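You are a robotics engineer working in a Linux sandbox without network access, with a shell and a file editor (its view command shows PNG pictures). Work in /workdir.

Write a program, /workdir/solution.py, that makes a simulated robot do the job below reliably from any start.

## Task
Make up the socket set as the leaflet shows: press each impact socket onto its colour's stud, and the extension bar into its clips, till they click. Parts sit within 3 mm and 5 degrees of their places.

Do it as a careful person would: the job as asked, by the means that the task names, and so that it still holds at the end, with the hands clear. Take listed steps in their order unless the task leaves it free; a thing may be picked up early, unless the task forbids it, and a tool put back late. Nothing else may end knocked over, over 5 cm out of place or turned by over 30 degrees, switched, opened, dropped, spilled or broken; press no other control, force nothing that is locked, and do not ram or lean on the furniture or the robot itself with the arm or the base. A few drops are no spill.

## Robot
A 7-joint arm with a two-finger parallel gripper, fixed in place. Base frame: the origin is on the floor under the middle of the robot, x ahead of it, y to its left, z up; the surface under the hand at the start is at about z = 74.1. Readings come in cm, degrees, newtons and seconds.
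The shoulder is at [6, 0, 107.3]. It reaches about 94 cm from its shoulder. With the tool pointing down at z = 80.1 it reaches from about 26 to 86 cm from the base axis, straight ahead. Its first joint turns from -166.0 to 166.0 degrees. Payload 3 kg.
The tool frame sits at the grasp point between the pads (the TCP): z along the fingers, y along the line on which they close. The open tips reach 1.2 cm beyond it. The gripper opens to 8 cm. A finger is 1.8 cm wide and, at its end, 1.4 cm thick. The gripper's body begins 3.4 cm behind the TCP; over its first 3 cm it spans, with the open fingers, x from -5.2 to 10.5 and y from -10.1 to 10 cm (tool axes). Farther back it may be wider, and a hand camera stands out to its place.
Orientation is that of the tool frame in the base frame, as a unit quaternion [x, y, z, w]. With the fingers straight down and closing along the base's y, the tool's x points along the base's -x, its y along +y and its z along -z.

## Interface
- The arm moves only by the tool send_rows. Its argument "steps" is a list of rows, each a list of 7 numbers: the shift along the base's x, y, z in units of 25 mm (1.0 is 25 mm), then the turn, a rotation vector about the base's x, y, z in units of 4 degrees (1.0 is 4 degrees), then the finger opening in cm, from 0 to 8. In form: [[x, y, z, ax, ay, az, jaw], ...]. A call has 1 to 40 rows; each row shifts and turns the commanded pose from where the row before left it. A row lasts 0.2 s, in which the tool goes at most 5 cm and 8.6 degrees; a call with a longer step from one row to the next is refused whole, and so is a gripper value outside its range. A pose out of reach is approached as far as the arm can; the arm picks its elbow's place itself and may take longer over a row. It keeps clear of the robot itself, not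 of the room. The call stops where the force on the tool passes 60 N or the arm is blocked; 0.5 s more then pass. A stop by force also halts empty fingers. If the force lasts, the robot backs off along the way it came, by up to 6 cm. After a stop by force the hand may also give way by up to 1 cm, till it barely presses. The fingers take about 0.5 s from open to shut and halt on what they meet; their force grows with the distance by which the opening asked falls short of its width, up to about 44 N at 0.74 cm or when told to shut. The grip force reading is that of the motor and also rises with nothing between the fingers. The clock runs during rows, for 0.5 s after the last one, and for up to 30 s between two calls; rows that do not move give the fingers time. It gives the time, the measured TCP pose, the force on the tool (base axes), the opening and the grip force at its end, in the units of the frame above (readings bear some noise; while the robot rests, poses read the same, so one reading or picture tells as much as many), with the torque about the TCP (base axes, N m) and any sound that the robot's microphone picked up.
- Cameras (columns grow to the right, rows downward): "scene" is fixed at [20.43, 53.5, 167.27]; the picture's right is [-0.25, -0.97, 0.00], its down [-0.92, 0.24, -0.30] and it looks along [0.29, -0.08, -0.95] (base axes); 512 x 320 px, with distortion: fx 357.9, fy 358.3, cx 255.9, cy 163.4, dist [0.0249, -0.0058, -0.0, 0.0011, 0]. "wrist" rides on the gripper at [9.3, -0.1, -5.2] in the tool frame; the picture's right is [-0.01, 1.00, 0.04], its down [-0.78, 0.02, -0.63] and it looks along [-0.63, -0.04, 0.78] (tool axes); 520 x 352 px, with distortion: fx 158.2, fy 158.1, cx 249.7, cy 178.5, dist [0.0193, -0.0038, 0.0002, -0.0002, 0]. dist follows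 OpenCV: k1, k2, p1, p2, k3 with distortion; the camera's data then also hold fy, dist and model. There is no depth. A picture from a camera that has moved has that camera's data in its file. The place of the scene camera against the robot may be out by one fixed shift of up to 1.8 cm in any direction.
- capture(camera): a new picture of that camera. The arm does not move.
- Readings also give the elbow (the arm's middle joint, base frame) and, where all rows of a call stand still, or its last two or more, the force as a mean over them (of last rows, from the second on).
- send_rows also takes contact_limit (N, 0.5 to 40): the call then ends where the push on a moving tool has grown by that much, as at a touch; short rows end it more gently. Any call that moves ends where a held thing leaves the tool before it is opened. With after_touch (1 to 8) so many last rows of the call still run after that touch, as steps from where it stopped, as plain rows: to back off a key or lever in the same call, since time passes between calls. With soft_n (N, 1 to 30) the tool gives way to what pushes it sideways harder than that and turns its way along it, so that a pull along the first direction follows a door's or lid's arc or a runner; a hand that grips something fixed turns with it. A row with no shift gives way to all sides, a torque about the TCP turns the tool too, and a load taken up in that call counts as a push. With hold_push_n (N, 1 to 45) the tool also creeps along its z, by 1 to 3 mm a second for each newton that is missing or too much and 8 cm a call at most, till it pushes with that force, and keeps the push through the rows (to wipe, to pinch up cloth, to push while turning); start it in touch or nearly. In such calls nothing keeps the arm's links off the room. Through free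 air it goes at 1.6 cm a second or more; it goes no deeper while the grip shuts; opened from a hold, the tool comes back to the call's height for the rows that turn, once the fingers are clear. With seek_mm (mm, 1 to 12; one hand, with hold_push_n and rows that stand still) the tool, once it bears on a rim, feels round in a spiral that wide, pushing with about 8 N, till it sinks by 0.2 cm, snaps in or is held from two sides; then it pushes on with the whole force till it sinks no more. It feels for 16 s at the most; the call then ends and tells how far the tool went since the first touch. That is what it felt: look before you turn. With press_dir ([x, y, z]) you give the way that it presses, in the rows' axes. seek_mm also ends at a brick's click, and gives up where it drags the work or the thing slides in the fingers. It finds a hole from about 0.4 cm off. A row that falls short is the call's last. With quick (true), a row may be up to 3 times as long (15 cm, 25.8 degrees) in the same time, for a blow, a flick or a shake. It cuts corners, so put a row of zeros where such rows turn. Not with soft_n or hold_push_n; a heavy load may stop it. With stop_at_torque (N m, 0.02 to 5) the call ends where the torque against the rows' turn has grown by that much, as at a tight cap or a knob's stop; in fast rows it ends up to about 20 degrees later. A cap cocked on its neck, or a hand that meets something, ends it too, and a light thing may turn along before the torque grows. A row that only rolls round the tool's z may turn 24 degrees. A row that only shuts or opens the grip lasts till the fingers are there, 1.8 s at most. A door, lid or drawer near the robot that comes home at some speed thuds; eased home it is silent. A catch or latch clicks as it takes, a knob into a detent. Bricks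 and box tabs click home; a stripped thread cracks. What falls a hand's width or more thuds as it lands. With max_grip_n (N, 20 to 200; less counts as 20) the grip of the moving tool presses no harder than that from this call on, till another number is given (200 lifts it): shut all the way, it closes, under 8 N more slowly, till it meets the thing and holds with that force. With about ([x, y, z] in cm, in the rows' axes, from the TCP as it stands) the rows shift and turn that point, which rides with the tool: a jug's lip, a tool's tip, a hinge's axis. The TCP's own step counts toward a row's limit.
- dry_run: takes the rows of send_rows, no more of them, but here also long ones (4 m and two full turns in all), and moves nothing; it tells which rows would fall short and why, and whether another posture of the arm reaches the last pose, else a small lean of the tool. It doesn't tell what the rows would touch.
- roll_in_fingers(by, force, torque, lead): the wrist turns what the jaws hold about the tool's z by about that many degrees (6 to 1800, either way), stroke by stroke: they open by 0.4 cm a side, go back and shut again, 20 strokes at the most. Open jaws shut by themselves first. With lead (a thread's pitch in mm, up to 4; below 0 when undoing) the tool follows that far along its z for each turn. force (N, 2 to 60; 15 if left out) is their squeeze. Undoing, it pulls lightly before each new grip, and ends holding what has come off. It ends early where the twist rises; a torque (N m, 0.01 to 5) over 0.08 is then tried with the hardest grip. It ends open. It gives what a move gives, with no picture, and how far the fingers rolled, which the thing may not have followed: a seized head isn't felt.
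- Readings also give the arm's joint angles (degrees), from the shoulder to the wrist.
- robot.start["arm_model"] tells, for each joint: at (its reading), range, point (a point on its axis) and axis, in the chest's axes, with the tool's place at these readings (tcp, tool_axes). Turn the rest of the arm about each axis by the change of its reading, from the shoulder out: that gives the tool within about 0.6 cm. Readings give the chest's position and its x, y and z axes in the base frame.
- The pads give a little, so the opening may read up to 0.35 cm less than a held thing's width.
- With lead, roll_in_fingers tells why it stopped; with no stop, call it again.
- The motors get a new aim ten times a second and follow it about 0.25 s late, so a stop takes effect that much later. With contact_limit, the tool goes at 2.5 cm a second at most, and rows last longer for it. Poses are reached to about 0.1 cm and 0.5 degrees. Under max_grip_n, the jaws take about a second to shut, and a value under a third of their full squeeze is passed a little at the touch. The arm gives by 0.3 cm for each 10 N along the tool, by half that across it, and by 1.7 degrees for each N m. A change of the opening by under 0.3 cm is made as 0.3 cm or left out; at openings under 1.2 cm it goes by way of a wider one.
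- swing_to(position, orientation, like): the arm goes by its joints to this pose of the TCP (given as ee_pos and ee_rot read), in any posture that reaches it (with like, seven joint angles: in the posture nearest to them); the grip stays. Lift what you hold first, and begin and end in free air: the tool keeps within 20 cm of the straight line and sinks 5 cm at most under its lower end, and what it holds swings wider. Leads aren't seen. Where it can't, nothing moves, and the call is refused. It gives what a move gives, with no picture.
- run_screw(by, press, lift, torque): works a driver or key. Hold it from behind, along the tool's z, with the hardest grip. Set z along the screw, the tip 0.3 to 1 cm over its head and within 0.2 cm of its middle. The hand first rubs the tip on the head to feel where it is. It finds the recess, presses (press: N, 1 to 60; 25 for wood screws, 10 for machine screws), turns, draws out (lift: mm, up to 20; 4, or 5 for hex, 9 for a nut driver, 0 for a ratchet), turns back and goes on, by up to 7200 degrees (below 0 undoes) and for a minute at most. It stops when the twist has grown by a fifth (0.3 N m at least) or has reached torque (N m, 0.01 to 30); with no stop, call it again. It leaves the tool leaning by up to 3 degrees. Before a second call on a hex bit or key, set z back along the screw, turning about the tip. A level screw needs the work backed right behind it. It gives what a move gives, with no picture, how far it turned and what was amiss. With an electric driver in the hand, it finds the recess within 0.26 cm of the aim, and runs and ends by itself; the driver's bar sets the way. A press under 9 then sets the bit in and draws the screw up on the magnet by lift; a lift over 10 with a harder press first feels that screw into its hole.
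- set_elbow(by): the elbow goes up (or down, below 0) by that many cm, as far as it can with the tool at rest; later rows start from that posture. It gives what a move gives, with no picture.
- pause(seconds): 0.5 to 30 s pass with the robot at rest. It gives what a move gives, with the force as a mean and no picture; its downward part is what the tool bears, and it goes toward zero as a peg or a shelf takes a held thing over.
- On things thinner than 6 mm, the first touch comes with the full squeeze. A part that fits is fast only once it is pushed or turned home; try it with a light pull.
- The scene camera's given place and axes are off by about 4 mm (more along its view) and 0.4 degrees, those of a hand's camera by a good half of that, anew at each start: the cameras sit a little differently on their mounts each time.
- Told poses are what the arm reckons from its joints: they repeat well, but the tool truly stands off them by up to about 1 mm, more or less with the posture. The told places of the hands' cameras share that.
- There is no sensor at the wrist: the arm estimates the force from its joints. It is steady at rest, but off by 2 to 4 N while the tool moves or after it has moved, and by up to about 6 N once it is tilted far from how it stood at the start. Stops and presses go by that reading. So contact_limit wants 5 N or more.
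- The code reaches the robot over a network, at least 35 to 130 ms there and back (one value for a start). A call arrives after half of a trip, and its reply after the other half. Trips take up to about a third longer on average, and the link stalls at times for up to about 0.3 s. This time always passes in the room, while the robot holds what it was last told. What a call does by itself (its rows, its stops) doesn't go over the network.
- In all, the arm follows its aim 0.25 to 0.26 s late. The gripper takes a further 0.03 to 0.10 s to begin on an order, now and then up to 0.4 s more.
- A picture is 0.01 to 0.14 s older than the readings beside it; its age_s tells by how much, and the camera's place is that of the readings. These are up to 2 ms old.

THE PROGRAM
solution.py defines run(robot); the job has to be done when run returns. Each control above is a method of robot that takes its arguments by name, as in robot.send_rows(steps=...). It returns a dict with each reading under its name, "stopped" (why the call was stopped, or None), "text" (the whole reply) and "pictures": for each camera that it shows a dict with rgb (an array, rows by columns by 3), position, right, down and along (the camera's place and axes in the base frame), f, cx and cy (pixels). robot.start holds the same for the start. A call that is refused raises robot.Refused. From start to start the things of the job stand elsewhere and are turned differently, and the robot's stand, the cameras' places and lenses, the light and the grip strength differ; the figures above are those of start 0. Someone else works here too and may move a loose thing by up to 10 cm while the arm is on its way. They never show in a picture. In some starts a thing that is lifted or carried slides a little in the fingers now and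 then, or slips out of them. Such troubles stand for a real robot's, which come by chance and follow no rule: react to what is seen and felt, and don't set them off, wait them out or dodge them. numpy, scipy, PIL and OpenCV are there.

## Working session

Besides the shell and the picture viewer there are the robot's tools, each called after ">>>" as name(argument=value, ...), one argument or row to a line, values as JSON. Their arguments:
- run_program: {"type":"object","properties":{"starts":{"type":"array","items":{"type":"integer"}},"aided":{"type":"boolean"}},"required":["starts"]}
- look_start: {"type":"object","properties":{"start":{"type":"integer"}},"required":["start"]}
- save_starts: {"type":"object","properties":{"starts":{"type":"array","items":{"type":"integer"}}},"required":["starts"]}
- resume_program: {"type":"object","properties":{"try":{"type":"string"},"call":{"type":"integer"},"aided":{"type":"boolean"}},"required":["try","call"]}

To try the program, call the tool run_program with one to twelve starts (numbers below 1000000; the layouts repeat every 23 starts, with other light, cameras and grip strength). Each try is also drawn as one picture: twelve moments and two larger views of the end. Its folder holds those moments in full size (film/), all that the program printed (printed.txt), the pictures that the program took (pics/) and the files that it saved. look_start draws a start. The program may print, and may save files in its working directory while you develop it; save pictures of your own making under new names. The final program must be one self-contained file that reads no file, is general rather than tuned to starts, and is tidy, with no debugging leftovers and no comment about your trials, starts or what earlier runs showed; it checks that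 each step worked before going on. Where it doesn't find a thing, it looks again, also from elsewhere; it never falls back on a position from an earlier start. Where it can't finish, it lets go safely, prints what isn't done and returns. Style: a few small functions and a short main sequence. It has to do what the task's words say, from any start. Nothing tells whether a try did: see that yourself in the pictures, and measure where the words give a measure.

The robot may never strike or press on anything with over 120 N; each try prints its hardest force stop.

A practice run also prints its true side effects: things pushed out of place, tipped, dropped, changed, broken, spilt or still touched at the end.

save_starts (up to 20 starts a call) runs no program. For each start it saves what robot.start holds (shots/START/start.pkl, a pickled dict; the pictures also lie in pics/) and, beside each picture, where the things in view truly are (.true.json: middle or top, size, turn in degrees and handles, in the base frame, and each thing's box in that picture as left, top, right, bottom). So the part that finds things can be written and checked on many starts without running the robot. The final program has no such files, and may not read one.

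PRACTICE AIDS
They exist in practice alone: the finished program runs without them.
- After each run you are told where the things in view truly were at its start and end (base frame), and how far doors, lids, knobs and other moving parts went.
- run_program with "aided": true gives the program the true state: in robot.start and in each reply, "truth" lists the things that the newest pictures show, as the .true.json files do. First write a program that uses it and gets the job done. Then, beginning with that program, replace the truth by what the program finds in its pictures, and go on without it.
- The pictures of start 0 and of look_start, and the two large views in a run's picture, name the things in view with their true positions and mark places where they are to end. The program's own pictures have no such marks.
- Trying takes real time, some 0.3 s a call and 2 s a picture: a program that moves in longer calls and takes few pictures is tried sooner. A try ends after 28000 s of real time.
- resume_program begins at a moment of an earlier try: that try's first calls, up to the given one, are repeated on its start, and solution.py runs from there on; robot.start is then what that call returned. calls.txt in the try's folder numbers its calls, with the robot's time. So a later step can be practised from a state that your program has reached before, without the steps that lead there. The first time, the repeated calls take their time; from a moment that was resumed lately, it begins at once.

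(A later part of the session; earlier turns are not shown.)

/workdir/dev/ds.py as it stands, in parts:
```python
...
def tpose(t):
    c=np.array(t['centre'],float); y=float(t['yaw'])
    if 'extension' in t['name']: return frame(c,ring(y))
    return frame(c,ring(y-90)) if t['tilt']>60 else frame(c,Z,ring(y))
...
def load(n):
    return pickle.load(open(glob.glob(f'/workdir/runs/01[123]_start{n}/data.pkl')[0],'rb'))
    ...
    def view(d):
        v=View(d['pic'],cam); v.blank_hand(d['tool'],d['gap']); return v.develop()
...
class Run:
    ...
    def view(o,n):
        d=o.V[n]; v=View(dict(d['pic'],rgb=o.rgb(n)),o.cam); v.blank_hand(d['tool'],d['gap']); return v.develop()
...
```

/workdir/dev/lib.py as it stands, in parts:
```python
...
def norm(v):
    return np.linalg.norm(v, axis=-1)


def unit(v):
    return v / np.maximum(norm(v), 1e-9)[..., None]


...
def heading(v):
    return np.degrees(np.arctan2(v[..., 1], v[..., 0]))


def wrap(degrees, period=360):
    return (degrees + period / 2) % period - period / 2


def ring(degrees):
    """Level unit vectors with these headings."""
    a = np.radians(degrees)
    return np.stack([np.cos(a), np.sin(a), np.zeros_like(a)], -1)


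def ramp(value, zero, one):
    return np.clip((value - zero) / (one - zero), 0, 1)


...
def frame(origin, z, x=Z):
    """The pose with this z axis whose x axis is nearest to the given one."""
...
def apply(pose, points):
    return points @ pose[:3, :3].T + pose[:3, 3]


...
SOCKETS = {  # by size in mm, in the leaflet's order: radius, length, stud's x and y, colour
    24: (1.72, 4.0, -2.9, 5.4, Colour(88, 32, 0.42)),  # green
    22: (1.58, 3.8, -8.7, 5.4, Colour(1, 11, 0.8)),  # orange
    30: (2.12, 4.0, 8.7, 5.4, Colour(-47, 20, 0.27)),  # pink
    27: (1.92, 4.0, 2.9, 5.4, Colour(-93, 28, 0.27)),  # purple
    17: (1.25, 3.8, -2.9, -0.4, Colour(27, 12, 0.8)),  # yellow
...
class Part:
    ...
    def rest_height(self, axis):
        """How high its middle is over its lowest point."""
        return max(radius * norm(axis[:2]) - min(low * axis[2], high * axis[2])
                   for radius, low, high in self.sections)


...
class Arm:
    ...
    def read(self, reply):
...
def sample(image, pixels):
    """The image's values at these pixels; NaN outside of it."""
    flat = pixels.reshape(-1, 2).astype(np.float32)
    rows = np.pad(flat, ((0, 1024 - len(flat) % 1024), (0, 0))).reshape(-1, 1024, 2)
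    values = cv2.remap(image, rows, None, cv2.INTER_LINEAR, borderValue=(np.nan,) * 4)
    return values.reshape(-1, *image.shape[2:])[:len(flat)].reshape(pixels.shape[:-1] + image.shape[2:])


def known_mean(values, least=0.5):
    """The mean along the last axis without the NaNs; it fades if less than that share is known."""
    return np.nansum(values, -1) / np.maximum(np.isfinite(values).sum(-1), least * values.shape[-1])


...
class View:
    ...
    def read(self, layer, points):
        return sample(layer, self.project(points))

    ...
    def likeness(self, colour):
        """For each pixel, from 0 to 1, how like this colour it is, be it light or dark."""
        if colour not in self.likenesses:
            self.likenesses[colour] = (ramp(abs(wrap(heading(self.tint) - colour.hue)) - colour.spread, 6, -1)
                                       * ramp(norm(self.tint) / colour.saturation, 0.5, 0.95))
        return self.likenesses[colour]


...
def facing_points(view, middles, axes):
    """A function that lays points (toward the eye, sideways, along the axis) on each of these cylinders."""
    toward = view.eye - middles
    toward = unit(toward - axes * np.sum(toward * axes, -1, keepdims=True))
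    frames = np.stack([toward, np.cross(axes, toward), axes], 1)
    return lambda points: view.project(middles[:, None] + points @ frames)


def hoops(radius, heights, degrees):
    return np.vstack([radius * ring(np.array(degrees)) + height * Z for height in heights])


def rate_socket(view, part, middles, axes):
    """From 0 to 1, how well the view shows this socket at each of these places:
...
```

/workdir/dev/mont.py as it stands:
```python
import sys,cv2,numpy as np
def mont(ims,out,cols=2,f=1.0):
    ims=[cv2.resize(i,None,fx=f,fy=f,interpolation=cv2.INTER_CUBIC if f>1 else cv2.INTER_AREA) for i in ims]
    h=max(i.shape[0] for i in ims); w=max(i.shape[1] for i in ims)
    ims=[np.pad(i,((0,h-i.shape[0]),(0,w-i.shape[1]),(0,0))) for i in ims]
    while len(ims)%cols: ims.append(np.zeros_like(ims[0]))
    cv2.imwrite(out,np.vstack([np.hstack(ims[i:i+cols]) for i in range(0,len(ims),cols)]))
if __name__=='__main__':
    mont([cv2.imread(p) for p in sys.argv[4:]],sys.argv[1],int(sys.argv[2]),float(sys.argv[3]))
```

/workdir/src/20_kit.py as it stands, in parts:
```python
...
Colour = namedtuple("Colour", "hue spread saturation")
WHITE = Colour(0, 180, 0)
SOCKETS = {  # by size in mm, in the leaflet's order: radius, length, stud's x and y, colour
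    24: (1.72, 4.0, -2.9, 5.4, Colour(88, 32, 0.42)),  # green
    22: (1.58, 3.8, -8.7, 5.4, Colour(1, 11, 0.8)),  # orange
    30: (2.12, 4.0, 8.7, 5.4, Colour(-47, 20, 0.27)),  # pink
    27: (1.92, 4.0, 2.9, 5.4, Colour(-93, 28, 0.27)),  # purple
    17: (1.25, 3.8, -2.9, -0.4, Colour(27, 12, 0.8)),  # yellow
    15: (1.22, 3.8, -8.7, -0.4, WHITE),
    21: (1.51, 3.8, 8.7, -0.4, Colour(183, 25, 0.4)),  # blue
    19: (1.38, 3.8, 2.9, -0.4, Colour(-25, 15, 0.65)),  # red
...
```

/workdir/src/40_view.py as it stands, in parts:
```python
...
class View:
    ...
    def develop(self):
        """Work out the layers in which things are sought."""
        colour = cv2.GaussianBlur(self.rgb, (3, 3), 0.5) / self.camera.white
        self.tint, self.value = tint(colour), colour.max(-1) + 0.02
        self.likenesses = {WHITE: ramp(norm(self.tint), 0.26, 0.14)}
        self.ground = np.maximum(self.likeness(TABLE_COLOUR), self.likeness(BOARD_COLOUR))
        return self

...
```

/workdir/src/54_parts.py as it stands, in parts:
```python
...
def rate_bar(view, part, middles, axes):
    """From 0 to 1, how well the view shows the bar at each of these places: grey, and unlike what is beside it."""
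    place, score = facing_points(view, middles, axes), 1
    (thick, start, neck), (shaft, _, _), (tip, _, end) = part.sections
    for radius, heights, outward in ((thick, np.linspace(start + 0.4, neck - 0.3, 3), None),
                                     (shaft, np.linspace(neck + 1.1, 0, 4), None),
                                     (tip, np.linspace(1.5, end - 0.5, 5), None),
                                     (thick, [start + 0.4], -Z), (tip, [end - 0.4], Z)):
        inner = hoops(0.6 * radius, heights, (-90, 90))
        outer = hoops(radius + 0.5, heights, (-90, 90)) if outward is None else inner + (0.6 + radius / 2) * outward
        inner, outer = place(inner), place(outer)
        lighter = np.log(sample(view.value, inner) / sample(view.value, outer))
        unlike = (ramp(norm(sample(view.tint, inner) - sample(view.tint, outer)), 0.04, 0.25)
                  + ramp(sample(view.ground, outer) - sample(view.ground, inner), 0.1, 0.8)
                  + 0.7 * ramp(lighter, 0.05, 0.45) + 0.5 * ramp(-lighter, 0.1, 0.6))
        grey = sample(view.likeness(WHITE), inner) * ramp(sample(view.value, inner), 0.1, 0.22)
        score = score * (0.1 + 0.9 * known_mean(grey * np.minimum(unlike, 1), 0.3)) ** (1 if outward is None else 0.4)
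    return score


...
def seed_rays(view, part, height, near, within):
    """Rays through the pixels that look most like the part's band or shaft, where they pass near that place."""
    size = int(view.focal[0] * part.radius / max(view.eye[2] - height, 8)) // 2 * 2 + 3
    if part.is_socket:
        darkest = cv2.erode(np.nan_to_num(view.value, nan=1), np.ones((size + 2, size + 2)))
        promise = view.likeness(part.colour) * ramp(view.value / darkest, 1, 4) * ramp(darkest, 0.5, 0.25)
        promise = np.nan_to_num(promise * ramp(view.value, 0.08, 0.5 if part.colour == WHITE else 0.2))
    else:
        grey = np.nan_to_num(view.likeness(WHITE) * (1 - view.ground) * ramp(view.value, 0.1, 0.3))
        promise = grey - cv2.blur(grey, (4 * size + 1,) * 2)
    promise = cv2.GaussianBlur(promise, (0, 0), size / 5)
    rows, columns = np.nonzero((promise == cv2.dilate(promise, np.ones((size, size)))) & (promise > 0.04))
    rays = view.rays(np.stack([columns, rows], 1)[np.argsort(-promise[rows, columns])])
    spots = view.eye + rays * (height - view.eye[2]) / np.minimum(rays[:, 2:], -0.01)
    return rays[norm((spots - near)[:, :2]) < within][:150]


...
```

```bash
cd /workdir/dev && cat > t24.py <<'E'
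from ds import *
import os
out=[]
for d in sorted(glob.glob('/workdir/runs/0[34]*_start*')):
    if d.split('/')[-1][:3] not in ('031','033','034','035','040','041') : continue
    try: r=Run(d.split('/')[-1])
    except Exception as e: print(d,e); continue
    for n,dd in r.V.items():
        if dd.get('holder') is None or not dd.get('parts'): continue
        v=None; S=r.D['scale']; table=dd['holder'][2,3]-1.45*S
        for (k,p),(P0,c) in zip(r.parts.items(),dd['parts']):
            t=dd['all'].get(p.name)
            if not p.is_socket or c or t is None or dd['load']==p.name: continue
            if norm(np.array(t['centre'])-dd['pic']['position'])>40: continue
            P=tpose(t)
            if t['tilt']>150: P=frame(P[:3,3],-Z)
            elif 3<t['tilt']<87: continue
            v=v or r.view(n)
            if abs(unit(v.eye-P[:3,3])@P[:3,2])>0.88: continue
            place=facing_points(v,P[None,:3,3],P[None,:3,2])
            b=place(hoops(p.radius,[p.band[0]+.3,p.band[1]-.3],range(-56,57,28)))
            tt=sample(v.tint,b)[0]
            if not np.isfinite(tt).all(): continue
            h=P[2,3]-p.rest_height(P[:3,2])-table
            m=np.median(tt,0)
            out.append((d.split('/')[-1],n,k,t['tilt'],h,norm(v.eye-P[:3,3]),heading(m),norm(m),np.median(sample(v.value,b)),rate_socket(v,p,P[None,:3,3],P[None,:3,2])[0],known_mean(sample(v.likeness(p.colour),b))[0],P))
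pickle.dump(out,open('hues.pkl','wb'))
E
time python t24.py; cat > t25.py <<'E'
from ds import *
O=pickle.load(open('hues.pkl','rb'))
for k in SOCKETS:
    c=SOCKETS[k][4]; print(k,tuple(c))
    for st in (0,1):
        for bd in (0,1):
            a=np.array([o[5:11] for o in O if o[2]==str(k) and (abs(o[3]-90)>45)==st and (o[4]>.5)==bd and o[5]<24 and o[4]<1.3])
            if len(a)<1: continue
            q=lambda x:np.quantile(x,[.03,.15,.5,.85,.97])
            print('  ','stand' if st else 'lie  ','board' if bd else 'table',len(a),'hue',(q(wrap(a[:,1]-c.hue))+c.hue).round(),'sat',q(a[:,2])[[0,2,4]],'like',q(a[:,5])[:3],'score',q(a[:,4])[:3])
E
python t25.py
```

```text
24 (88, 32, 0.42)
   lie   table 12 hue [ 47.  81. 101. 135. 190.] sat [0.01 0.3  0.67] like [0.   0.   0.49] score [0.  0.  0.2]
   stand table 156 hue [ 90.  94. 100. 107. 111.] sat [0.44 0.54 0.67] like [0.78 0.87 0.96] score [0.37 0.5  0.68]
   stand board 41 hue [56. 61. 74. 90. 98.] sat [0.37 0.47 0.61] like [0.58 0.6  0.73] score [0.35 0.54 0.64]
22 (1, 11, 0.8)
   lie   table 7 hue [ 3.  4.  8. 13. 14.] sat [1.09 1.47 2.03] like [0.68 0.73 0.99] score [0.15 0.31 0.45]
   stand table 113 hue [-5. -2.  2.  8. 10.] sat [0.67 0.88 1.36] like [0.6  0.68 0.82] score [0.27 0.34 0.48]
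   stand board 78 hue [-2.  0.  6. 10. 12.] sat [0.75 1.14 1.62] like [0.75 0.89 0.97] score [0.32 0.48 0.62]
30 (-47, 20, 0.27)
   lie   table 5 hue [-62. -46. -31. -27. -24.] sat [0.01 0.03 0.12] like [0.   0.   0.02] score [0.   0.   0.01]
   stand table 119 hue [-62. -57. -51. -44. -37.] sat [0.29 0.36 0.44] like [0.79 0.87 0.97] score [0.52 0.6  0.76]
   stand board 46 hue [-49. -48. -42. -33. -24.] sat [0.34 0.45 0.59] like [0.53 0.74 0.94] score [0.38 0.5  0.73]
27 (-93, 28, 0.27)
   lie   table 3 hue [-108. -108. -107. -105. -105.] sat [0.55 0.57 0.59] like [1. 1. 1.] score [0.73 0.76 0.85]
   stand table 85 hue [-127. -121. -116. -111. -105.] sat [0.27 0.39 0.48] like [0.31 0.54 0.67] score [0.24 0.44 0.58]
   stand board 111 hue [-115. -109.  -99.  -87.  -74.] sat [0.3  0.4  0.48] like [0.61 0.69 0.82] score [0.42 0.56 0.72]
17 (27, 12, 0.8)
   lie   table 235 hue [19. 21. 23. 25. 28.] sat [0.05 1.03 1.83] like [0.   0.88 0.98] score [0.   0.12 0.5 ]
   lie   board 119 hue [17. 20. 22. 24. 25.] sat [0.77 1.04 1.56] like [0.84 0.89 0.99] score [0.02 0.23 0.52]
   stand table 117 hue [21. 22. 24. 25. 26.] sat [0.75 1.02 1.43] like [0.7  0.77 0.87] score [0.38 0.46 0.57]
   stand board 21 hue [19. 20. 21. 23. 23.] sat [0.91 1.1  1.58] like [0.84 0.92 0.97] score [0.54 0.57 0.64]
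15 (0, 180, 0)
   lie   table 293 hue [-18.   0.  11.  60. 161.] sat [0.01 0.04 0.1 ] like [0.97 1.   1.  ] score [0.   0.05 0.61]
   lie   board 131 hue [-25.  -1.   8.  13.  36.] sat [0.01 0.06 0.14] like [0.75 0.89 1.  ] score [0.01 0.12 0.56]
   stand table 129 hue [16. 24. 36. 62. 99.] sat [0.03 0.07 0.11] like [0.99 1.   1.  ] score [0.31 0.48 0.67]
   stand board 21 hue [ 3.  5.  9. 11. 12.] sat [0.12 0.16 0.25] like [0.21 0.42 0.74] score [0.12 0.19 0.32]
21 (183, 25, 0.4)
   lie   table 176 hue [ 78. 183. 187. 190. 193.] sat [0.02 0.67 0.83] like [0.   0.97 1.  ] score [0.   0.23 0.68]
   lie   board 267 hue [184. 185. 187. 190. 193.] sat [0.44 0.63 0.82] like [0.66 0.82 0.97] score [0.04 0.33 0.65]
   stand table 111 hue [176. 177. 180. 183. 184.] sat [0.51 0.64 0.81] like [0.87 0.94 0.99] score [0.47 0.63 0.82]
   stand board 27 hue [189. 192. 196. 201. 206.] sat [0.24 0.39 0.54] like [0.36 0.45 0.6 ] score [0.3  0.39 0.5 ]
19 (-25, 15, 0.65)
   lie   table 283 hue [-63. -33. -22. -13.  22.] sat [0.02 0.85 1.11] like [0.   0.8  0.97] score [0.   0.1  0.67]
   lie   board 116 hue [-35. -29. -25. -15. -11.] sat [0.12 0.85 1.24] like [0.02 0.84 0.99] score [0.   0.2  0.66]
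   stand table 110 hue [-29. -24. -16.  -9.  -5.] sat [0.57 0.8  1.09] like [0.28 0.54 0.75] score [0.07 0.22 0.6 ]
   stand board 28 hue [-22. -22. -11.  -6.   0.] sat [0.75 0.93 1.22] like [0.   0.19 0.7 ] score [0.   0.18 0.55]
real	3m43.480s
user	3m27.406s
sys	0m4.747s
```

```bash
cd /workdir/dev && cat > t26.py <<'E'
from ds import *
O=pickle.load(open('hues.pkl','rb'))
runs=sorted({o[0] for o in O}); R={}
for d in runs:
    r=Run(d); S=r.D['scale']; ns=[n for n,x in r.V.items()]; H=r.V[ns[12]]['holder']; vs=[r.view(n) for n in ns[6:11]]
    for k,(rad,L,x,y,c) in SOCKETS.items():
        pts=apply(H,S*(np.array([x,y,0])+(rad+0.05)*ring(np.arange(0,360,10))))
        t=np.nanmedian(np.vstack([v.read(v.tint,pts) for v in vs]),0)
        a=[o[6] for o in O if o[0]==d and o[2]==str(k) and o[9]>.1 and o[5]<24 and (abs(o[3]-90)<45)==(k<22)]
        if a: R.setdefault(k,[]).append((c.hue+wrap(heading(t)-c.hue),c.hue+np.median(wrap(np.array(a)-c.hue))))
for k,a in R.items():
    a=np.array(a); print(k,len(a),'disc',a[:,0].mean().round(),a[:,0].std().round(1),'band',a[:,1].mean().round(),a[:,1].std().round(1),'corr',np.corrcoef(a.T)[0,1].round(2),'diff sd',(a[:,0]-a[:,1]).std().round(1))
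print(np.array(R[19]).T.round()); print(np.array(R[22]).T.round())
E
python t26.py; cat ../src/60_bench.py
```

```text
24 42 disc 106.0 13.1 band 93.0 12.1 corr -0.0 diff sd 17.9
22 42 disc 2.0 18.2 band 3.0 4.1 corr 0.15 diff sd 18.0
30 40 disc -60.0 16.7 band -47.0 7.1 corr 0.19 diff sd 16.9
27 42 disc -116.0 9.3 band -106.0 11.5 corr 0.15 diff sd 13.7
17 41 disc 25.0 26.3 band 22.0 1.7 corr 0.06 diff sd 26.2
15 40 disc 13.0 22.6 band 8.0 6.8 corr 0.14 diff sd 22.7
21 42 disc 187.0 2.7 band 187.0 2.6 corr 0.55 diff sd 2.5
19 41 disc -28.0 20.6 band -23.0 6.8 corr 0.05 diff sd 21.4
[[ -25.  -30.  -30.  -34.  -33.  -25.  -24.  -21.  -24. -152.  -30.  -31.  -31.  -28.  -19.  -21.  -34.  -32.  -22.  -27.  -19.  -27.  -14.  -20.  -18.  -30.  -21.
   -32.  -27.  -25.  -17.  -32.  -16.  -22.  -18.  -13.  -19.  -15.  -22.  -39.  -26.]
 [ -16.  -24.  -20.  -25.  -26.  -26.  -15.  -33.  -38.  -18.  -19.  -28.  -27.  -16.  -14.  -24.  -26.  -32.  -22.  -22.  -15.  -16.  -14.  -28.  -27.  -26.  -18.
   -26.  -28.  -22.  -24.  -34.  -10.  -24.  -10.  -13.  -29.  -23.  -15.  -32.  -17.]]
[[ -0.  -2.  -4.  -5.  -6.  -1.  -1.   1.  -2. 114.  -2.  -8.  -7.  -2.   3.   3.  -5.  -3.   0.  -3.   5.   0.   8.   6.   4.  -7.   1.  -5.  -4.  -1.   5.  -3.   6.
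  -10.   0.   3.   9.   3.   4.   2. -13.  -6.]
 [  8.   5.   7.   1.   2.   1.   7.   0.  -6.   4.   6.  -2.  -0.   4.   8.   2.   2.  -1.   4.   7.   9.   7.  11.   1.  -1.   3.   5.   3.  -2.   4.   1.  -3.  12.
    1.   3.   9.   9.  -3.   1.   8.  -2.   4.]]
# ---------------------------------------------------------------- the bench

CELL = 0.4
MAP_CORNER = np.array([-20.0, -110.0])
MAP_SHAPE = (350, 550)
LEAFLET_LEAN = 19.5
Barrier = namedtuple("Barrier", "pose half_width lean height")  # the pose is at its foot, with x inward


def opened(mask, radius):
    """The mask without its parts that are narrower than twice this radius."""
    return distance_to(distance_to(~mask) > radius) <= radius


def distance_to(mask):
    return np.minimum(CELL * cv2.distanceTransform(np.uint8(~mask), cv2.DIST_L2, cv2.DIST_MASK_PRECISE), 99)


def signed_distance(mask):
    return np.where(mask, CELL / 2 - distance_to(~mask), distance_to(mask) - CELL / 2)


def patches(mask, least_area):
    labels, count = ndimage.label(mask)
    return [labels == i + 1 for i in np.nonzero(np.bincount(labels[mask])[1:] * CELL ** 2 > least_area)[0]]


def rectangle_round(mask):
    corners = cv2.boxPoints(cv2.minAreaRect(cv2.findNonZero(np.uint8(mask))))
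    return cv2.fillConvexPoly(np.zeros(mask.shape, np.uint8), np.int32(np.round(corners)), 1) > 0


def hull_round(mask):
    return cv2.fillConvexPoly(np.uint8(mask), cv2.convexHull(cv2.findNonZero(np.uint8(mask))), 1) > 0


def straight_runs(points):
    """Yields a pose in the middle of each long straight run among these level points, with y along it."""
    normals = ring(np.arange(0, 180, 0.5))
    while len(points) > 40:
        bins = np.round(points @ normals.T / 0.8).astype(int) + 200
        votes = np.array([np.bincount(column, minlength=400) for column in bins.T])
        best, offset = np.unravel_index(votes.argmax(), votes.shape)
        if votes.max() < 35:
            return
        pose = frame(np.median(points[bins[:, best] == offset], 0), Z, normals[best])
        points = points[abs(bins[:, best] - offset) > 2]
        yield pose


class Bench:
    """What is known of the table and of the things on it."""

    def __init__(self, holder, scale, views):
        self.holder, self.scale = holder, scale
        self.table = holder[2, 3] - scale * PLATE[2]
        self.parts = make_parts(scale)
        self.cells = grid(*(corner + CELL * np.arange(n) for corner, n in zip(MAP_CORNER, MAP_SHAPE)),
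                          [self.table]).reshape(*MAP_SHAPE, 3)
        self.rest_distance = distance_to(np.zeros(MAP_SHAPE, bool))
        self.chart(views)

    def placed(self, without=None):
        return [(part, self.holder @ part.seat if part.clicked else part.pose)
                for part in self.parts if part is not without and (part.clicked or part.pose is not None)]

    def chart(self, views):
        """Map the bare table, the boards on it, and the leaflets and walls round it."""
        green, wood = (np.fmax.reduce([view.read(view.likeness(colour), self.cells + height * Z) for view in views])
                       for colour, height in ((TABLE_COLOUR, 0), (BOARD_COLOUR, self.scale * BOARD_HEIGHT)))
        boards = sorted((rectangle_round(patch) for patch in patches(opened(wood > 0.6, 1.0), 80)),
                        key=lambda board: norm(self.cells[board] - self.holder[:3, 3]).min())
        wooden, foreign = (np.any(some + [np.zeros(MAP_SHAPE, bool)], 0) for some in (boards, boards[2:]))
        self.board_distance, self.foreign_distance = signed_distance(wooden), signed_distance(foreign)
        self.bare = np.any(patches(opened(green > 0.6, 0.5), 60), 0) & ~wooden
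        low = self.bare | (self.board_distance < 0.7) | (self.holder_gap(self.cells) < 0.7)
        self.unknown_distance, self.edge_distance = distance_to(opened(~low, 0.8)), distance_to(~hull_round(low))
        self.vacant = self.bare | ((self.board_distance < -1) & ~foreign)
        self.surface = self.cells + self.scale * BOARD_HEIGHT * wooden[..., None] * Z
        border = opened(np.isfinite(green) & ~low, 3) & (distance_to(low) < 1.2 * CELL)
        eyes = np.array([view.eye for view in views] + [np.zeros(3)])
        self.barriers = []
        for run, flip in product(straight_runs(self.cells[border]), (0, 180)):
            depths = apply(inv(run @ turn(flip * Z)), eyes)[:, 0]
            if depths.max() < -3 and depths[-1] < -25:
                self.barriers += self.barriers_along(run @ turn(flip * Z), low, np.isfinite(green) & ~low, views)
        widest = max(self.barriers, key=lambda barrier: barrier.half_width * barrier.lean, default=None)
        self.barriers = [barrier for barrier in self.barriers  # a leaflet's open side is no barrier
                         if not barrier.lean or angle(barrier.pose[:3, 0], widest.pose[:3, 0]) < 45]

    def barriers_along(self, pose, low, tall, views):
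        """Yields the wall, or the leaflets, whose foot is on this pose's y axis."""
        if np.sum(apply(inv(pose), self.cells[self.bare])[:, 0] > 3) * CELL ** 2 < 60:
            yield Barrier(pose, 200, 0, 200)
            return
        along = np.arange(-100, 100, 0.2)
        before, behind = (self.read_map(np.float32(mask), apply(pose, along[:, None] * Y + depth * X)) == 1
                          for mask, depth in ((low, -1.5), (tall, 1.2)))
        runs, count = ndimage.label(ndimage.binary_closing(behind, np.ones(12)))
        for foot in (runs == run + 1 for run in range(count)):
            middle, half = pose @ shift(along[foot].mean() * Y), np.ptp(along[foot]) / 2 + 0.2
            if half > 7 and before[foot].mean() > 0.6:
                edge = [line(-half * Y, half * Y, 60)]
                (depth, yaw), _ = fit_outline(views, lambda v, _: carry(middle @ shift(v[0] * X) @ turn(v[1] * Z), edge),
                                              np.zeros(2), (0.8, 0.5, 0.3), lambda values: values)
                yield Barrier(middle @ shift((depth - 0.35) * X) @ turn(yaw * Z), half, LEAFLET_LEAN, 29)

    def chart_rests(self, views, middle):
        """Map the bar's rests round a place from these close views; they are of a redder wood than the boards."""
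        near = (norm((self.cells - middle)[..., :2]) < 12) & (self.board_distance < -1)
        redder = []
        for view in views:
            hue, wood = heading(cv2.blur(view.tint, (3, 3))), view.likeness(BOARD_COLOUR) > 0.7
            usual = np.median(heading(view.tint)[wood]) if wood.any() else BOARD_COLOUR.hue
            layer = np.float32(ramp(abs(usual - 16 - hue), 13, 10) * ramp(norm(view.tint), 0.1, 0.2))
            for part, pose in self.placed():
                layer[view.cover(apply(pose, part.hull()))] = np.nan
            redder.append(view.read(layer, self.cells[near] + 1.5 * Z))
        near[near] = known_mean(np.transpose(redder), 0.1) > 0.5
        self.rest_distance = signed_distance(ndimage.binary_opening(near, np.ones((2, 2)))) - 0.45

    def read_map(self, layer, points):
        return np.nan_to_num(sample(layer, ((points[..., :2] - MAP_CORNER) / CELL)[..., ::-1]), nan=99)

    def barrier_gap(self, points):
        gap = np.full(points.shape[:-1], 99.0)
        for pose, half_width, slope, height in self.barriers:
            local = apply(inv(pose), points)
            front = -local @ turn(slope * Y)[:3, 0]
            gap = np.minimum(gap, solid_gap(front, abs(local[..., 1]) - half_width, local[..., 2] - height))
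        return gap

    def clutter_gap(self, points):
        """Distance from things that are only roughly known: the bar's rests, and all on another kit's boards."""
        return np.minimum(*(solid_gap(self.read_map(distance, points), points[..., 2] - self.table - height)
                            for distance, height in ((self.rest_distance, 2.5), (self.foreign_distance, 8.5))))

    def holder_gap(self, points):
        local = apply(inv(self.holder), points) / self.scale
        return self.scale * np.minimum.reduce([solid_gap(*np.moveaxis(abs(local - middle) - half, -1, 0))
                                               for middle, half in HOLDER_BOXES])

    def gap(self, points, without=None):
        """Distance of each point from the nearest known thing."""
        height = points[..., 2] - self.table
        boards = solid_gap(self.read_map(self.board_distance, points), height - self.scale * BOARD_HEIGHT)
        gap = np.minimum.reduce([height, boards, self.barrier_gap(points)])
        near = (height < 12) & (norm(points - self.holder[:3, 3]) < 22)
        gap[near] = np.minimum(gap[near], self.holder_gap(points[near]))
        for part, pose in self.placed(without):
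            near = norm(points - pose[:3, 3]) < part.length / 2 + 8
            gap[near] = np.minimum(gap[near], part.gap(pose, points[near]))
        return gap

    def has_room(self, part, pose, least=0.4):
        """Whether the part can be there, about within reach: not behind a barrier, in the holder or in a seated socket."""
        core = apply(pose, np.linspace(-0.35, 0.35, 5)[:, None] * part.length * Z)
        seated = [other.gap(self.holder @ other.seat, core) for other in self.parts if other.clicked]
        room = np.min([self.barrier_gap(core), self.holder_gap(core) + 1, *seated])
        return room > least and 30 < norm(pose[:2, 3]) < 101

    def free_spot(self, part, start, shoulder):
        """A flat place for the part: near its start and the holder, far from the table's edge, with room for the hand."""
        spots = self.surface[self.vacant]
        room = np.minimum.reduce([self.holder_gap(spots), self.clutter_gap(spots), self.unknown_distance[self.vacant]]
                                 + [other.gap(pose, spots) - 1 for other, pose in self.placed(part)])
        flat = np.minimum(distance_to(~self.vacant)[self.vacant], room)
        merit = (np.minimum(room, 12) + 4 * np.minimum(flat, part.length / 2 + 3)
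                 + np.minimum(self.barrier_gap(spots), 20) + np.minimum(self.edge_distance[self.vacant], 30) / 3
                 - (norm((spots - shoulder)[:, :2]) - 54) ** 2 / 40
                 - (norm(spots - self.holder[:3, 3]) + norm(spots - start[:3, 3])) / 15)
        return spots[np.argmax(merit)]

    def search_grid(self, start, shoulder):
        """Places spread over all of the table that is within reach, the nearest to this pose first."""
        places = self.cells[::50, ::50][(distance_to(self.bare) < 10)[::50, ::50]]
        places = places[(abs(norm((places - shoulder)[:, :2]) - 58) < 36) & (self.barrier_gap(places) > -5)]
        return places[np.argsort(norm(places - start[:3, 3]))]
```

```bash
cd /workdir && cat src/85_handle.py src/90_main.py src/30_arm.py
```

```text
# ---------------------------------------------------------------- handling the parts

GIVE = 0.04  # cm by which arm and pads yield to each newton of a push
FULL_PUSH = 48.0


def holding(job):
    """Shut the fingers, if they are not yet; tells whether the load is between them."""
    job.arm.set_jaw(0)
    return job.arm.gap > 0.6 * job.load.thickness


def give_up_load(job):
    """Note that the load has slipped out, and is to be sought under the hand."""
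    part, pose, job.load = job.load, job.arm.pose @ job.grip, None
    part.pose = frame(pose[:3, 3] * (X + Y) + (job.bench.table + 2) * Z, Z if part.is_socket else pose[:3, 2])


def nudge(job, part):
    """Draw a part out of a tight place, with the shut fingers lightly on top of it."""
    arm = job.arm
    arm.jaw = 0.0
    if plan := plan_nudge(job, part):
        touch, stroke = plan
        if job.travel(shift(0.8 * Z) @ touch):
            push(arm, arm.force, 7, touch[2, 3] - 0.5, X, Y)
            arm.move(shift(stroke) @ arm.aim, 0.4, contact_limit=16)


def pick(job, part):
    """Take the part; tells whether it is in the fingers."""
    arm, bench = job.arm, job.bench
    job.spot = bench.free_spot(part, part.pose, arm.shoulder)
    grasp = plan_grasp(job, part)
    part.misses += 1
    if grasp is None:
        nudge(job, part)
        return False
    arm.jaw = float(min(grasp.jaw, OPEN))
    arrived = job.travel(backed_off(grasp.pose, STANDOFF))
    pose, shares = fit_part([job.look()], part, part.pose, (0.4, 0.25, 0.15), (0.2, 0.2, 0.05, 3, 3, 3),
                            bench.placed(part), rolled=True)
    if arrived and shares[0] > 0.55 and norm((pose - part.pose)[:3, 3]) < 0.6:
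        if arm.move(grasp.pose, 0.15, contact_limit=8):
            job.load, job.grip = part, grasp.grip
            if holding(job) and arm.move(backed_off(grasp.pose, 2), 1):
                part.pose, part.misses, part.failed_grasps = None, 0, []
                return True
            job.load = None
            arm.set_jaw(grasp.jaw)
        arm.move(backed_off(arm.aim, 2))
    part.failed_grasps.append(grasp.pose)
    return False


def check_grip(job, view):
    """Bring the load's pose in the fingers up to date."""
    part, views = job.load, [view.relative_to(job.arm.pose)]
    best, spread = (0.6, job.grip), (0.3, 0.1, 0.3, 4, 4, 10) if part.is_socket else (0.3, 0.04, 0.04, 1, 0.6, 10)
    for slide, tip in product((0, 0.6, 1.2), (0, -20, 20)):
        start = turn(tip * Y) @ shift(-slide * job.arm.pose[2, :3]) @ job.grip
        grip, shares = measure_part(views, part, start, spread=spread)
        best = max(best, (shares[0] - 0.1 * bool(slide or tip), grip), key=first)
        if best[0] > 0.8:
            break
    job.grip = best[1]


def check_spot(job, view):
    """Choose another free spot if the view shows that something lies on this one."""
    bench, pose = job.bench, job.arm.pose @ job.grip
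    layer = np.where(view.cover(apply(pose, job.load.hull())), np.nan, view.ground)
    near = norm(bench.surface - job.spot) < job.load.length / 2 + 4
    taken = opened(near & bench.vacant & (view.read(np.float32(layer), bench.surface) < 0.2), 0.8)
    if taken.any():
        bench.unknown_distance = np.minimum(bench.unknown_distance, distance_to(taken))
        bench.vacant &= distance_to(taken) > 1
        check_holder(job, view)
        job.spot = bench.free_spot(job.load, pose, job.arm.shoulder)


def push(arm, rest, force, lowest, *unguided):
    """Press down in small steps up to a click, that force or that height; rest is what the force read in free air.
    The tool gives way sideways, but keeps its place along the directions in which nothing guides it."""
    anchor = arm.pose
    while not arm.heard_click and (felt := arm.force - rest)[2] < force and arm.pose[2, 3] > lowest:
        aside = 0.008 * felt * (X + Y)
        aside += sum(way * dot(way, 0.6 * (anchor - arm.pose)[:3, 3] - aside / 2) for way in unguided)
        step = np.interp(felt[2], (10, 24), (0.16, 0.06))
        if not arm.follow([shift(aside - step * Z) @ arm.aim]):
            break


def rub(arm, along):
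    """Draw the tool to and fro while it presses, up to a click: the clips take the bar at one place only."""
    for way in [1] * 7 + [-1] * 14 + [1] * 7:
        if arm.heard_click or not arm.follow([shift(0.1 * way * along) @ arm.aim]):
            break


def wiggle(arm):
    """Rub round a little, twisting to and fro, so that a part on the edge of its seat slides in."""
    arm.follow([shift(0.12 * ring(phase)) @ arm.aim @ turn(4 * ring(phase / 2)[1] * Z) for phase in range(0, 720, 60)]
               + [arm.aim])


def ease(arm, rest):
    """Take the push back without pulling."""
    for _ in range(3):
        if (arm.force - rest)[2] > 6:
            arm.follow([shift(0.8 * GIVE * (arm.force - rest)[2] * Z) @ arm.aim])


def let_go(job):
    """Open the fingers a little and draw them off the load."""
    arm = job.arm
    job.load.pose, job.load = arm.pose @ job.grip, None
    arm.set_jaw(arm.gap + 0.8)
    arm.move(backed_off(arm.aim, STANDOFF), 1)


def set_down(job, goal):
    """Lower the load until the table bears it, and let go."""
    arm = job.arm
    if arm.move(shift(0.4 * Z) @ goal, 0.5, contact_limit=8):
        push(arm, arm.force, 4.5, goal[2, 3] - 0.3)
    let_go(job)


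def press_home(job, part):
    """Press with the fingertips on a part that sits loosely on its seat; tells whether it is home."""
    arm, seat = job.arm, job.bench.holder @ part.seat
    arm.jaw, arm.heard_click = float(part.thickness - 1.4) if part.is_socket else 0.0, False
    _, goal = plan_touch(job, part, seat[:3, 3] + (part.length if part.is_socket else part.thickness) / 2 * Z)
    if not job.travel(shift(1.5 * Z) @ goal):
        return False
    rest, along, fully_down = arm.force, seat[:3, 2] * (X + Y), False
    if part.is_socket:
        push(arm, rest, FULL_PUSH, goal[2, 3] - 0.5, X, Y)
        fully_down = (arm.force - rest)[2] >= FULL_PUSH and arm.pose[2, 3] < goal[2, 3] + 0.1
    else:
        push(arm, rest, FULL_PUSH, goal[2, 3] - 0.6, along)
        rub(arm, along)
    arm.move(shift(3 * Z) @ goal, 1)
    return arm.heard_click or fully_down


def press_in(job, goal):
    """Press the load onto its seat and let go. If it does not go in, lift it again and tell so."""
    arm, part, scale = job.arm, job.load, job.bench.scale
    if arm.move(shift((scale * STUD_HEIGHT + 0.35) * Z) @ goal, 0.5, contact_limit=8):
        rest, along = arm.force, (job.bench.holder @ part.seat)[:3, 2] * (X + Y)
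        entered, lowest = goal[2, 3] + (0.75 if part.is_socket else 0.9) * scale, goal[2, 3] - 0.5
        push(arm, rest, 12, lowest, along)
        if arm.pose[2, 3] > entered and not arm.heard_click:
            wiggle(arm)
            push(arm, rest, 16, lowest, along)
        if arm.pose[2, 3] <= entered or arm.heard_click:
            push(arm, rest, FULL_PUSH, lowest, along)
            on_seat = arm.heard_click or (arm.force - rest)[2] > 10
            ease(arm, rest)
            let_go(job)
            presses = range((1 if part.is_socket else 3) if on_seat else 0)
            part.clicked = arm.heard_click or any(press_home(job, part) for _ in presses)
            return True
    arm.move(shift(3 * Z) @ arm.aim, 1)
    return False


def deliver(job):
    """Carry the load to its seat and press it home, or set it down where it can be taken better."""
    arm, part, misses = job.arm, job.load, 0
    for _ in range(10):
        cost, goal, kind = plan_place(job, part, job.grip, arm.aim, ALL_PLACES if misses < 3 else ASIDE)
        if cost == np.inf:
            break
        job.travel(raised(job, goal))
        view = job.look()
        if not holding(job):
            give_up_load(job)
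            return
        check_grip(job, view)
        if kind is not seat_places:
            check_spot(job, view)
        elif not check_holder(job, view):
            find_holder_again(job)
        cost, goal, _ = plan_place(job, part, job.grip, arm.aim, [kind])
        if cost == np.inf or norm((raised(job, goal) - arm.aim)[:3, 3]) > 3 or norm(turn_of(inv(goal) @ arm.aim)) > 50:
            continue
        if not arm.move(raised(job, goal), 1):
            continue
        if kind is not seat_places:
            set_down(job, goal)
            return
        if press_in(job, goal):
            return
        misses += 1
    raise CannotFinish(f"the {part.name} could not be put anywhere")


def on_its_seat(bench, part):
    offset = inv(bench.holder @ part.seat) @ part.pose
    rise = (part.pose - bench.holder @ part.seat)[:3, 3]
    return angle(offset[:3, 2], Z) < 10 and norm(rise[:2]) < 0.4 and rise[2] < 1.05 * bench.scale


def fit(job, part):
    """Bring one part from wherever it lies into its seat."""
    job.arm.heard_click = False
    for _ in range(30):
        job.arm.jaw = OPEN
        locate(job, part)
        part.clicked = job.arm.heard_click and on_its_seat(job.bench, part)  # it may have fallen home
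        job.arm.heard_click = False
        if not part.clicked and pick(job, part):
            deliver(job)
        if part.clicked:
            return
        if part.misses == 8:
            raise CannotFinish(f"the {part.name} cannot be taken where it lies")
    raise CannotFinish(f"the {part.name} would not go home")


def secure(job):
    """If a fitted socket was heard to come loose, press on them in turn till it clicks again."""
    arm = job.arm
    for part in job.bench.parts:
        if arm.heard_stray_pop and part.clicked and part.is_socket:
            press_home(job, part)
            arm.heard_stray_pop = not arm.heard_click
    arm.heard_stray_pop = False


def withdraw(job):
    """Put down whatever is still held, and take the hand clear."""
    arm = job.arm
    if job.load:
        goal = plan_place(job, job.load, job.grip, arm.aim, ASIDE)[1]
        if goal is None:
            goal = next(plain_places(job, job.load, job.grip))[0] @ inv(job.grip)
        job.travel(raised(job, goal))
        set_down(job, goal)
    if job.bench:
        job.travel(arm.polar_pose(arm.bearing(arm.aim[:3, 3]), 42, job.bench.table + 25))
# ---------------------------------------------------------------- the job


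def run(robot):
    job = Job(robot)
    try:
        map_bench(job)
        for part in job.bench.parts:
            fit(job, part)
            secure(job)
        print("All eight sockets and the extension bar have clicked home.")
    except (CannotFinish, robot.Refused) as trouble:
        parts = job.bench.parts if job.bench else make_parts(1)
        print(f"Stopped: {trouble}. Not fitted: {', '.join(part.name for part in parts if not part.clicked)}.")
    finally:
        withdraw(job)
# ---------------------------------------------------------------- the arm

DOWN = np.diag([-1.0, 1.0, -1.0, 1.0])
OPEN = 8.0
FINGERTIP = 1.2  # how far the fingers reach beyond the tool's origin
LONGEST_SWING = np.array([55, 55, 55, 55, 55, 55, 130])  # for each joint, in one call
Posture = namedtuple("Posture", "joints elbow wrist hinge slack")


def finger_points(jaw, side):
    """Points on one finger, in the tool frame."""
    return np.vstack([grid([-half, 0, half], side * (jaw / 2 + np.array([0, thick])), [z])
                      for z, half, thick in ((FINGERTIP, 0.87, 1.4), (0.3, 0.88, 1.65), (-0.6, 0.9, 1.95),
                                             (-1.6, 1.0, 2.3), (-2.7, 1.05, 2.65))])


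def body_points(lens):
    """Points on the gripper's body, its camera and the last link, in the tool frame."""
    across = np.linspace(-1, 1, 13)
    return np.vstack([grid([-1.9, 0, 1.9], 9.2 * across, [-3.4]),
                      grid([-2.3, 2.3], 10.1 * across, [-4.4]),
                      grid([-2.8, 2.8], 10.4 * across[::2], [-7.0, -9.8]),
                      grid([0], [-10.2, 10.2], [-4.4, -7.0]),
                      grid([-5.25, -3.7], [-2.1, 0, 2.1], [-4.65, -8.6]),
                      apply(turn(45 * Z), grid([-9.0], [-2.2, 2.2], [-11.0, -15.0])),
                      grid([4.0, 6.5], [-1.5, 1.5], [-6.0]),
                      lens + grid([-1.2, 0.45], [-1.8, 0, 1.8], [-0.05]),
                      lens + grid([1.5], [-1.8, 0, 1.8], [-1.8, -4.0])]
                     + [5 * ring(np.arange(0, 360, 30)) - z * Z for z in (12, 16, 20, 25)])


class Arm:
    """Moves the tool, and knows what the arm can reach."""

    def __init__(self, robot):
        self.robot = robot
        model = robot.start["arm_model"]
        self.points, tcp = (np.add(model[name], robot.start["chest position"]) for name in ("point", "tcp"))
        self.axes, self.ranges = np.array(model["axis"]), np.array(model["range"])
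        self.shoulder = self.points[0]
        upper, fore, hand = np.diff([self.shoulder, self.points[3], self.points[4], tcp], axis=0)
        self.upper, self.upper_skew = norm(upper), angle(upper, self.axes[2])
        self.fore, self.fore_skew = norm(fore), np.radians(angle(fore, self.axes[4]))
        self.hand_length, self.crank = hand @ self.axes[6], norm(np.cross(hand, self.axes[6]))
        self.jaw, self.heard_click, self.heard_stray_pop = OPEN, False, False
        self.read(robot.start)
        self.home, self.home_joints, self.aim = self.pose, self.joints, self.pose

    def read(self, reply):
        self.pose = shift(reply["ee_pos"])
        self.pose[:3, :3] = Rotation.from_quat(reply["ee_rot"]).as_matrix()
        self.force, self.gap = np.array(reply["ft_force"]), reply["finger_gap"]
        self.joints, self.stopped = np.array(reply["joint angles"]), bool(reply.get("stopped"))
        for sound in re.findall("snap|click|pop", str(reply.get("heard"))):  # a pop undoes a click
            self.heard_stray_pop |= sound == "pop" and not self.heard_click
            self.heard_click = sound != "pop"

    def bearing(self, point):
        return heading(point - self.shoulder)

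    def polar_pose(self, bearing, distance, height, inward=0, spin=0):
        """A tool pose that points down, or leans in toward the base."""
        return (shift(self.shoulder * (X + Y)) @ turn(bearing * Z) @ shift([distance, 0, height])
                @ turn(inward * Y) @ turn(spin * Z) @ DOWN)

    def tool_poses(self, joints):
        """The tool's pose for each of these sets of joint angles."""
        poses = np.tile(self.home, (len(joints), 1, 1))
        for point, axis, changes in reversed(list(zip(self.points, self.axes, (joints - self.home_joints).T))):
            turns = np.array([turn(change * axis) for change in changes])
            poses = shift(point) @ turns @ shift(-point) @ poses
        return poses

    def posture(self, poses):
        """The arm's posture, elbow up, for each of these tool poses. The slack is the reach
        that is left; it is negative where there is no such posture."""
        z = poses[..., :3, 2]
        wrist = top = poses[..., :3, 3] - self.hand_length * z - self.shoulder
        for pace in (1, 1, 0.7, 0.5, 0.5, 0.4, 0.4):
            out, span = unit(wrist * (X + Y)), np.clip(norm(wrist), 10, self.upper + self.fore - 1e-6)
            bend = np.arccos((span ** 2 + self.fore ** 2 - self.upper ** 2) / (2 * span * self.fore))
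            slope = (np.arcsin(unit(wrist)[..., 2]) - bend)[..., None]
            forearm = out * np.cos(slope - self.fore_skew) + Z * np.sin(slope - self.fore_skew)
            left, hinge = np.cross(Z, out), np.cross(forearm, z)
            crank = unit(np.cross(z, hinge * np.sign(dot(hinge, left))[..., None] + 0.03 * left))
            miss = top - self.crank * crank - wrist
            wrist, hinge = wrist + pace * miss, np.cross(crank, z)
        elbow = wrist - self.fore * (out * np.cos(slope) + Z * np.sin(slope))
        lift = angle_round(left, Z, elbow) - self.upper_skew
        joints = np.stack([heading(wrist), lift, 0 * lift, angle_round(left, Z, forearm) - lift,
                           angle_round(forearm, left, hinge), angle_round(hinge, forearm, z),
                           angle_round(z, hinge, poses[..., :3, 1])], -1)
        middle = self.ranges.mean(1)
        slack = np.where(norm(miss) < 0.7, self.upper + self.fore - norm(wrist), -1)
        return Posture(middle + wrap(joints - middle), elbow + self.shoulder, wrist + self.shoulder, hinge, slack)

    def strain(self, poses):
        """A cost that grows toward the limits of the arm and is infinite beyond them."""
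        joints, *_, slack = self.posture(poses)
        spare = np.minimum(joints - self.ranges[:, 0], self.ranges[:, 1] - joints).min(-1)
        cost = (4 * ramp(slack, 2.5, 0) ** 2 + 4 * ramp(slack, 38, 48)
                + 3 * ramp(spare, 25, 5) ** 2 + 4 * ramp(abs(joints[..., 4]), 55, 90))
        return np.where((slack < 0.05) | (slack > 48) | (spare < 5), np.inf, cost)

    def swing(self, joints, goal=None):
        """Turn all joints evenly to these angles, which bring the tool near the goal; tells whether it got there."""
        legs = int(np.max(abs(joints - self.joints) / LONGEST_SWING)) + 1
        stops = np.linspace(self.joints, joints, legs + 1)[1:]
        poses = self.tool_poses(stops)
        poses[-1] = poses[-1] if goal is None else goal
        for stop, pose in zip(stops, poses):
            try:
                reply = self.robot.swing_to(position=pose[:3, 3].tolist(), like=stop.tolist(),
                                            orientation=Rotation.from_matrix(pose[:3, :3]).as_quat().tolist())
                arrived = self.settle(reply, pose)
            except self.robot.Refused:
                arrived = self.move(pose)
            if not arrived:
                return False
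        return True

    def carry(self, joints, goal=None):
        """Go the way of a swing, but gently."""
        poses = self.tool_poses(np.linspace(self.joints, joints, 400))
        steps = inv(poses[:-1]) @ poses[1:]
        rows = np.cumsum(np.maximum(norm(steps[:, :3, 3]) / 2.2, norm(turn_of(steps)) / 6)) // 1
        self.follow(list(poses[np.nonzero(np.diff(rows))[0]]))
        return not self.stopped and self.swing(joints, goal)

    def settle(self, reply, aim):
        """Take in the reply to a move; tells whether the tool went the whole way."""
        self.read(reply)
        arrived = not self.stopped and "out of reach" not in reply["text"]
        self.aim = aim if arrived else self.pose
        return arrived

    def follow(self, poses, **options):
        """Send one row for each pose; tells whether the tool went the whole way."""
        for chunk in (poses[start:start + 40] for start in range(0, len(poses), 40)):
            rows = [np.r_[(b - a)[:3, 3] / 2.5, turn_of(b @ inv(a)) / 4, self.jaw].tolist()
                    for a, b in zip([self.aim] + chunk, chunk)]
            if not self.settle(self.robot.send_rows(steps=rows, **options), chunk[-1]):
                return False
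        return True

    def move(self, goal, step=2.0, **options):
        """Go straight to a goal in free air; tells whether the tool got there."""
        way, swivel = (goal - self.aim)[:3, 3], turn_of(inv(self.aim) @ goal)
        shares = np.linspace(0, 1, int(max(norm(way) / step, norm(swivel) / 6)) + 2)[1:]
        if not self.follow([shift(share * way) @ self.aim @ turn(share * swivel) for share in shares], **options):
            return False
        error = inv(self.aim) @ self.pose  # rows are relative, so the reckoned aim must not drift off the tool
        self.aim = self.aim @ shift(0.4 * error[:3, 3]) @ turn(0.4 * turn_of(error))
        return True

    def set_jaw(self, opening):
        self.jaw = float(min(opening, OPEN))
        self.follow([self.aim] * 2)
```

```bash
cd /workdir && python - <<'E'
import re
def sub(f,a,b,n=1):
    s=open(f).read(); assert s.count(a)>=1,(f,a); open(f,'w').write(s.replace(a,b) if n==0 else s.replace(a,b,n))
k='src/20_kit.py'
sub(k,"Colour(88, 32, 0.42)","Colour(86, 34, 0.42)")
sub(k,"Colour(-47, 20, 0.27)","Colour(-46, 21, 0.27)")
sub(k,"Colour(-93, 28, 0.27)","Colour(-100, 33, 0.27)")
sub(k,"Colour(183, 25, 0.4)","Colour(187, 27, 0.4)")
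sub(k,'WHITE = Colour(0, 180, 0)\n','GREY, WHITE = Colour(0, 180, 0), Colour(9, 180, 0.1)  # the white band takes on a tinge from the boards\n')
v='src/40_view.py'
sub(v,"self.likenesses = {WHITE: ramp(norm(self.tint), 0.26, 0.14)}",
"""grey, tinged = (ramp(norm(self.tint - pale.saturation * np.float32(ring(pale.hue)[:2])), 0.26, 0.14)
                        for pale in (GREY, WHITE))
        self.likenesses = {GREY: grey, WHITE: np.maximum(grey, tinged)}""")
p='src/54_parts.py'
sub(p,"grey = sample(view.likeness(WHITE)","grey = sample(view.likeness(GREY)")
sub(p,"grey = np.nan_to_num(view.likeness(WHITE)","grey = np.nan_to_num(view.likeness(GREY)")
E
grep -n "WHITE" src/*.py | cut -c1-170; cat src/52_holder.py | sed -n 1,45p
```

```text
src/20_kit.py:6:GREY, WHITE = Colour(0, 180, 0), Colour(9, 180, 0.1)  # the white band takes on a tinge from the boards
src/20_kit.py:13:    15: (1.22, 3.8, -8.7, -0.4, WHITE),
src/40_view.py:107:                        for pale in (GREY, WHITE))
src/40_view.py:108:        self.likenesses = {GREY: grey, WHITE: np.maximum(grey, tinged)}
src/52_holder.py:12:    plate = np.nan_to_num(sample(view.likeness(WHITE), pixels), nan=0.3)
src/54_parts.py:39:        unlike = ramp(share, 0.9, 0.4) if part.colour == WHITE else 1 - sample(likeness, wall) * ramp(share, 0.4, 0.9)
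src/54_parts.py:41:    return score * (ramp(light, 0.2, 0.4) if part.colour == WHITE else ramp(light, 0.08, 0.14))
src/54_parts.py:75:        promise = np.nan_to_num(promise * ramp(view.value, 0.08, 0.5 if part.colour == WHITE else 0.2))
# ---------------------------------------------------------------- finding the holder

SCALES = (0.94, 1.0, 1.06)


def spot_holder(view, centre, span, scales, seated=()):
    """The best (score, pose, scale) of the holder at the height of the centre and within span of it."""
    step = 0.5
    across = np.arange(-span - 14, span + 14, step)
    cells = (centre + grid(across, across, [0])).reshape(len(across), -1, 3)
    pixels, seated = view.project(cells), {part.colour: part for part in seated}
    plate = np.nan_to_num(sample(view.likeness(WHITE), pixels), nan=0.3)
    marks = [(plate / 8, np.array([x, y, 0])) for x in (-10.5, -5.8, 5.8, 10.5) for y in (-7.2, 2.3)]
    for _, _, x, y, colour in SOCKETS.values():
        if colour in seated:
            middles = cells.reshape(-1, 3) + seated[colour].length / 2 * Z
            mark = rate_socket(view, seated[colour], middles, np.tile(Z, (len(middles), 1))).reshape(plate.shape)
        else:
            pale = colour._replace(saturation=0.7 * colour.saturation)
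            mark = cv2.blur(np.nan_to_num(sample(view.likeness(pale), pixels), nan=0.2), (7, 7))
        marks.append((mark.astype(np.float32), np.array([x, y, 0])))
    best, inner = (0, None, None), np.arange(-span, span, step)
    for yaw, scale in product(range(0, 360, 4), scales):
        total = 0
        for mark, place in marks:
            i, j, _ = np.round((14 + scale * apply(turn(yaw * Z), place)) / step).astype(int)
            total = total + mark[i:i + len(inner), j:j + len(inner)]
        if total.max() > best[0]:
            i, j = np.unravel_index(total.argmax(), total.shape)
            best = total.max(), shift(centre + [inner[i], inner[j], 0]) @ turn(yaw * Z), scale
    return best


def holder_outline():
    """The rims of the coloured discs, at nominal size."""
    return np.concatenate([carry(shift([x, y, 0]), [arc(radius + DISC_MARGIN, 0, np.arange(0, 360, 12))])
                           for radius, _, x, y, _ in SOCKETS.values()])


def fit_holder(views, pose, scale, reaches, calibrate=False):
    """The pose and scale of the bare holder; with calibrate, the errors of the camera's data are learnt too."""
    camera, shape = views[0].camera, holder_outline()
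    spread = np.array([9, 9, 9, 90, 9] + [0.3, 0.3, 0.3, 0.4, 0.4, 0.4, 1.5, 1.5] * calibrate)

    def placed(values):
```

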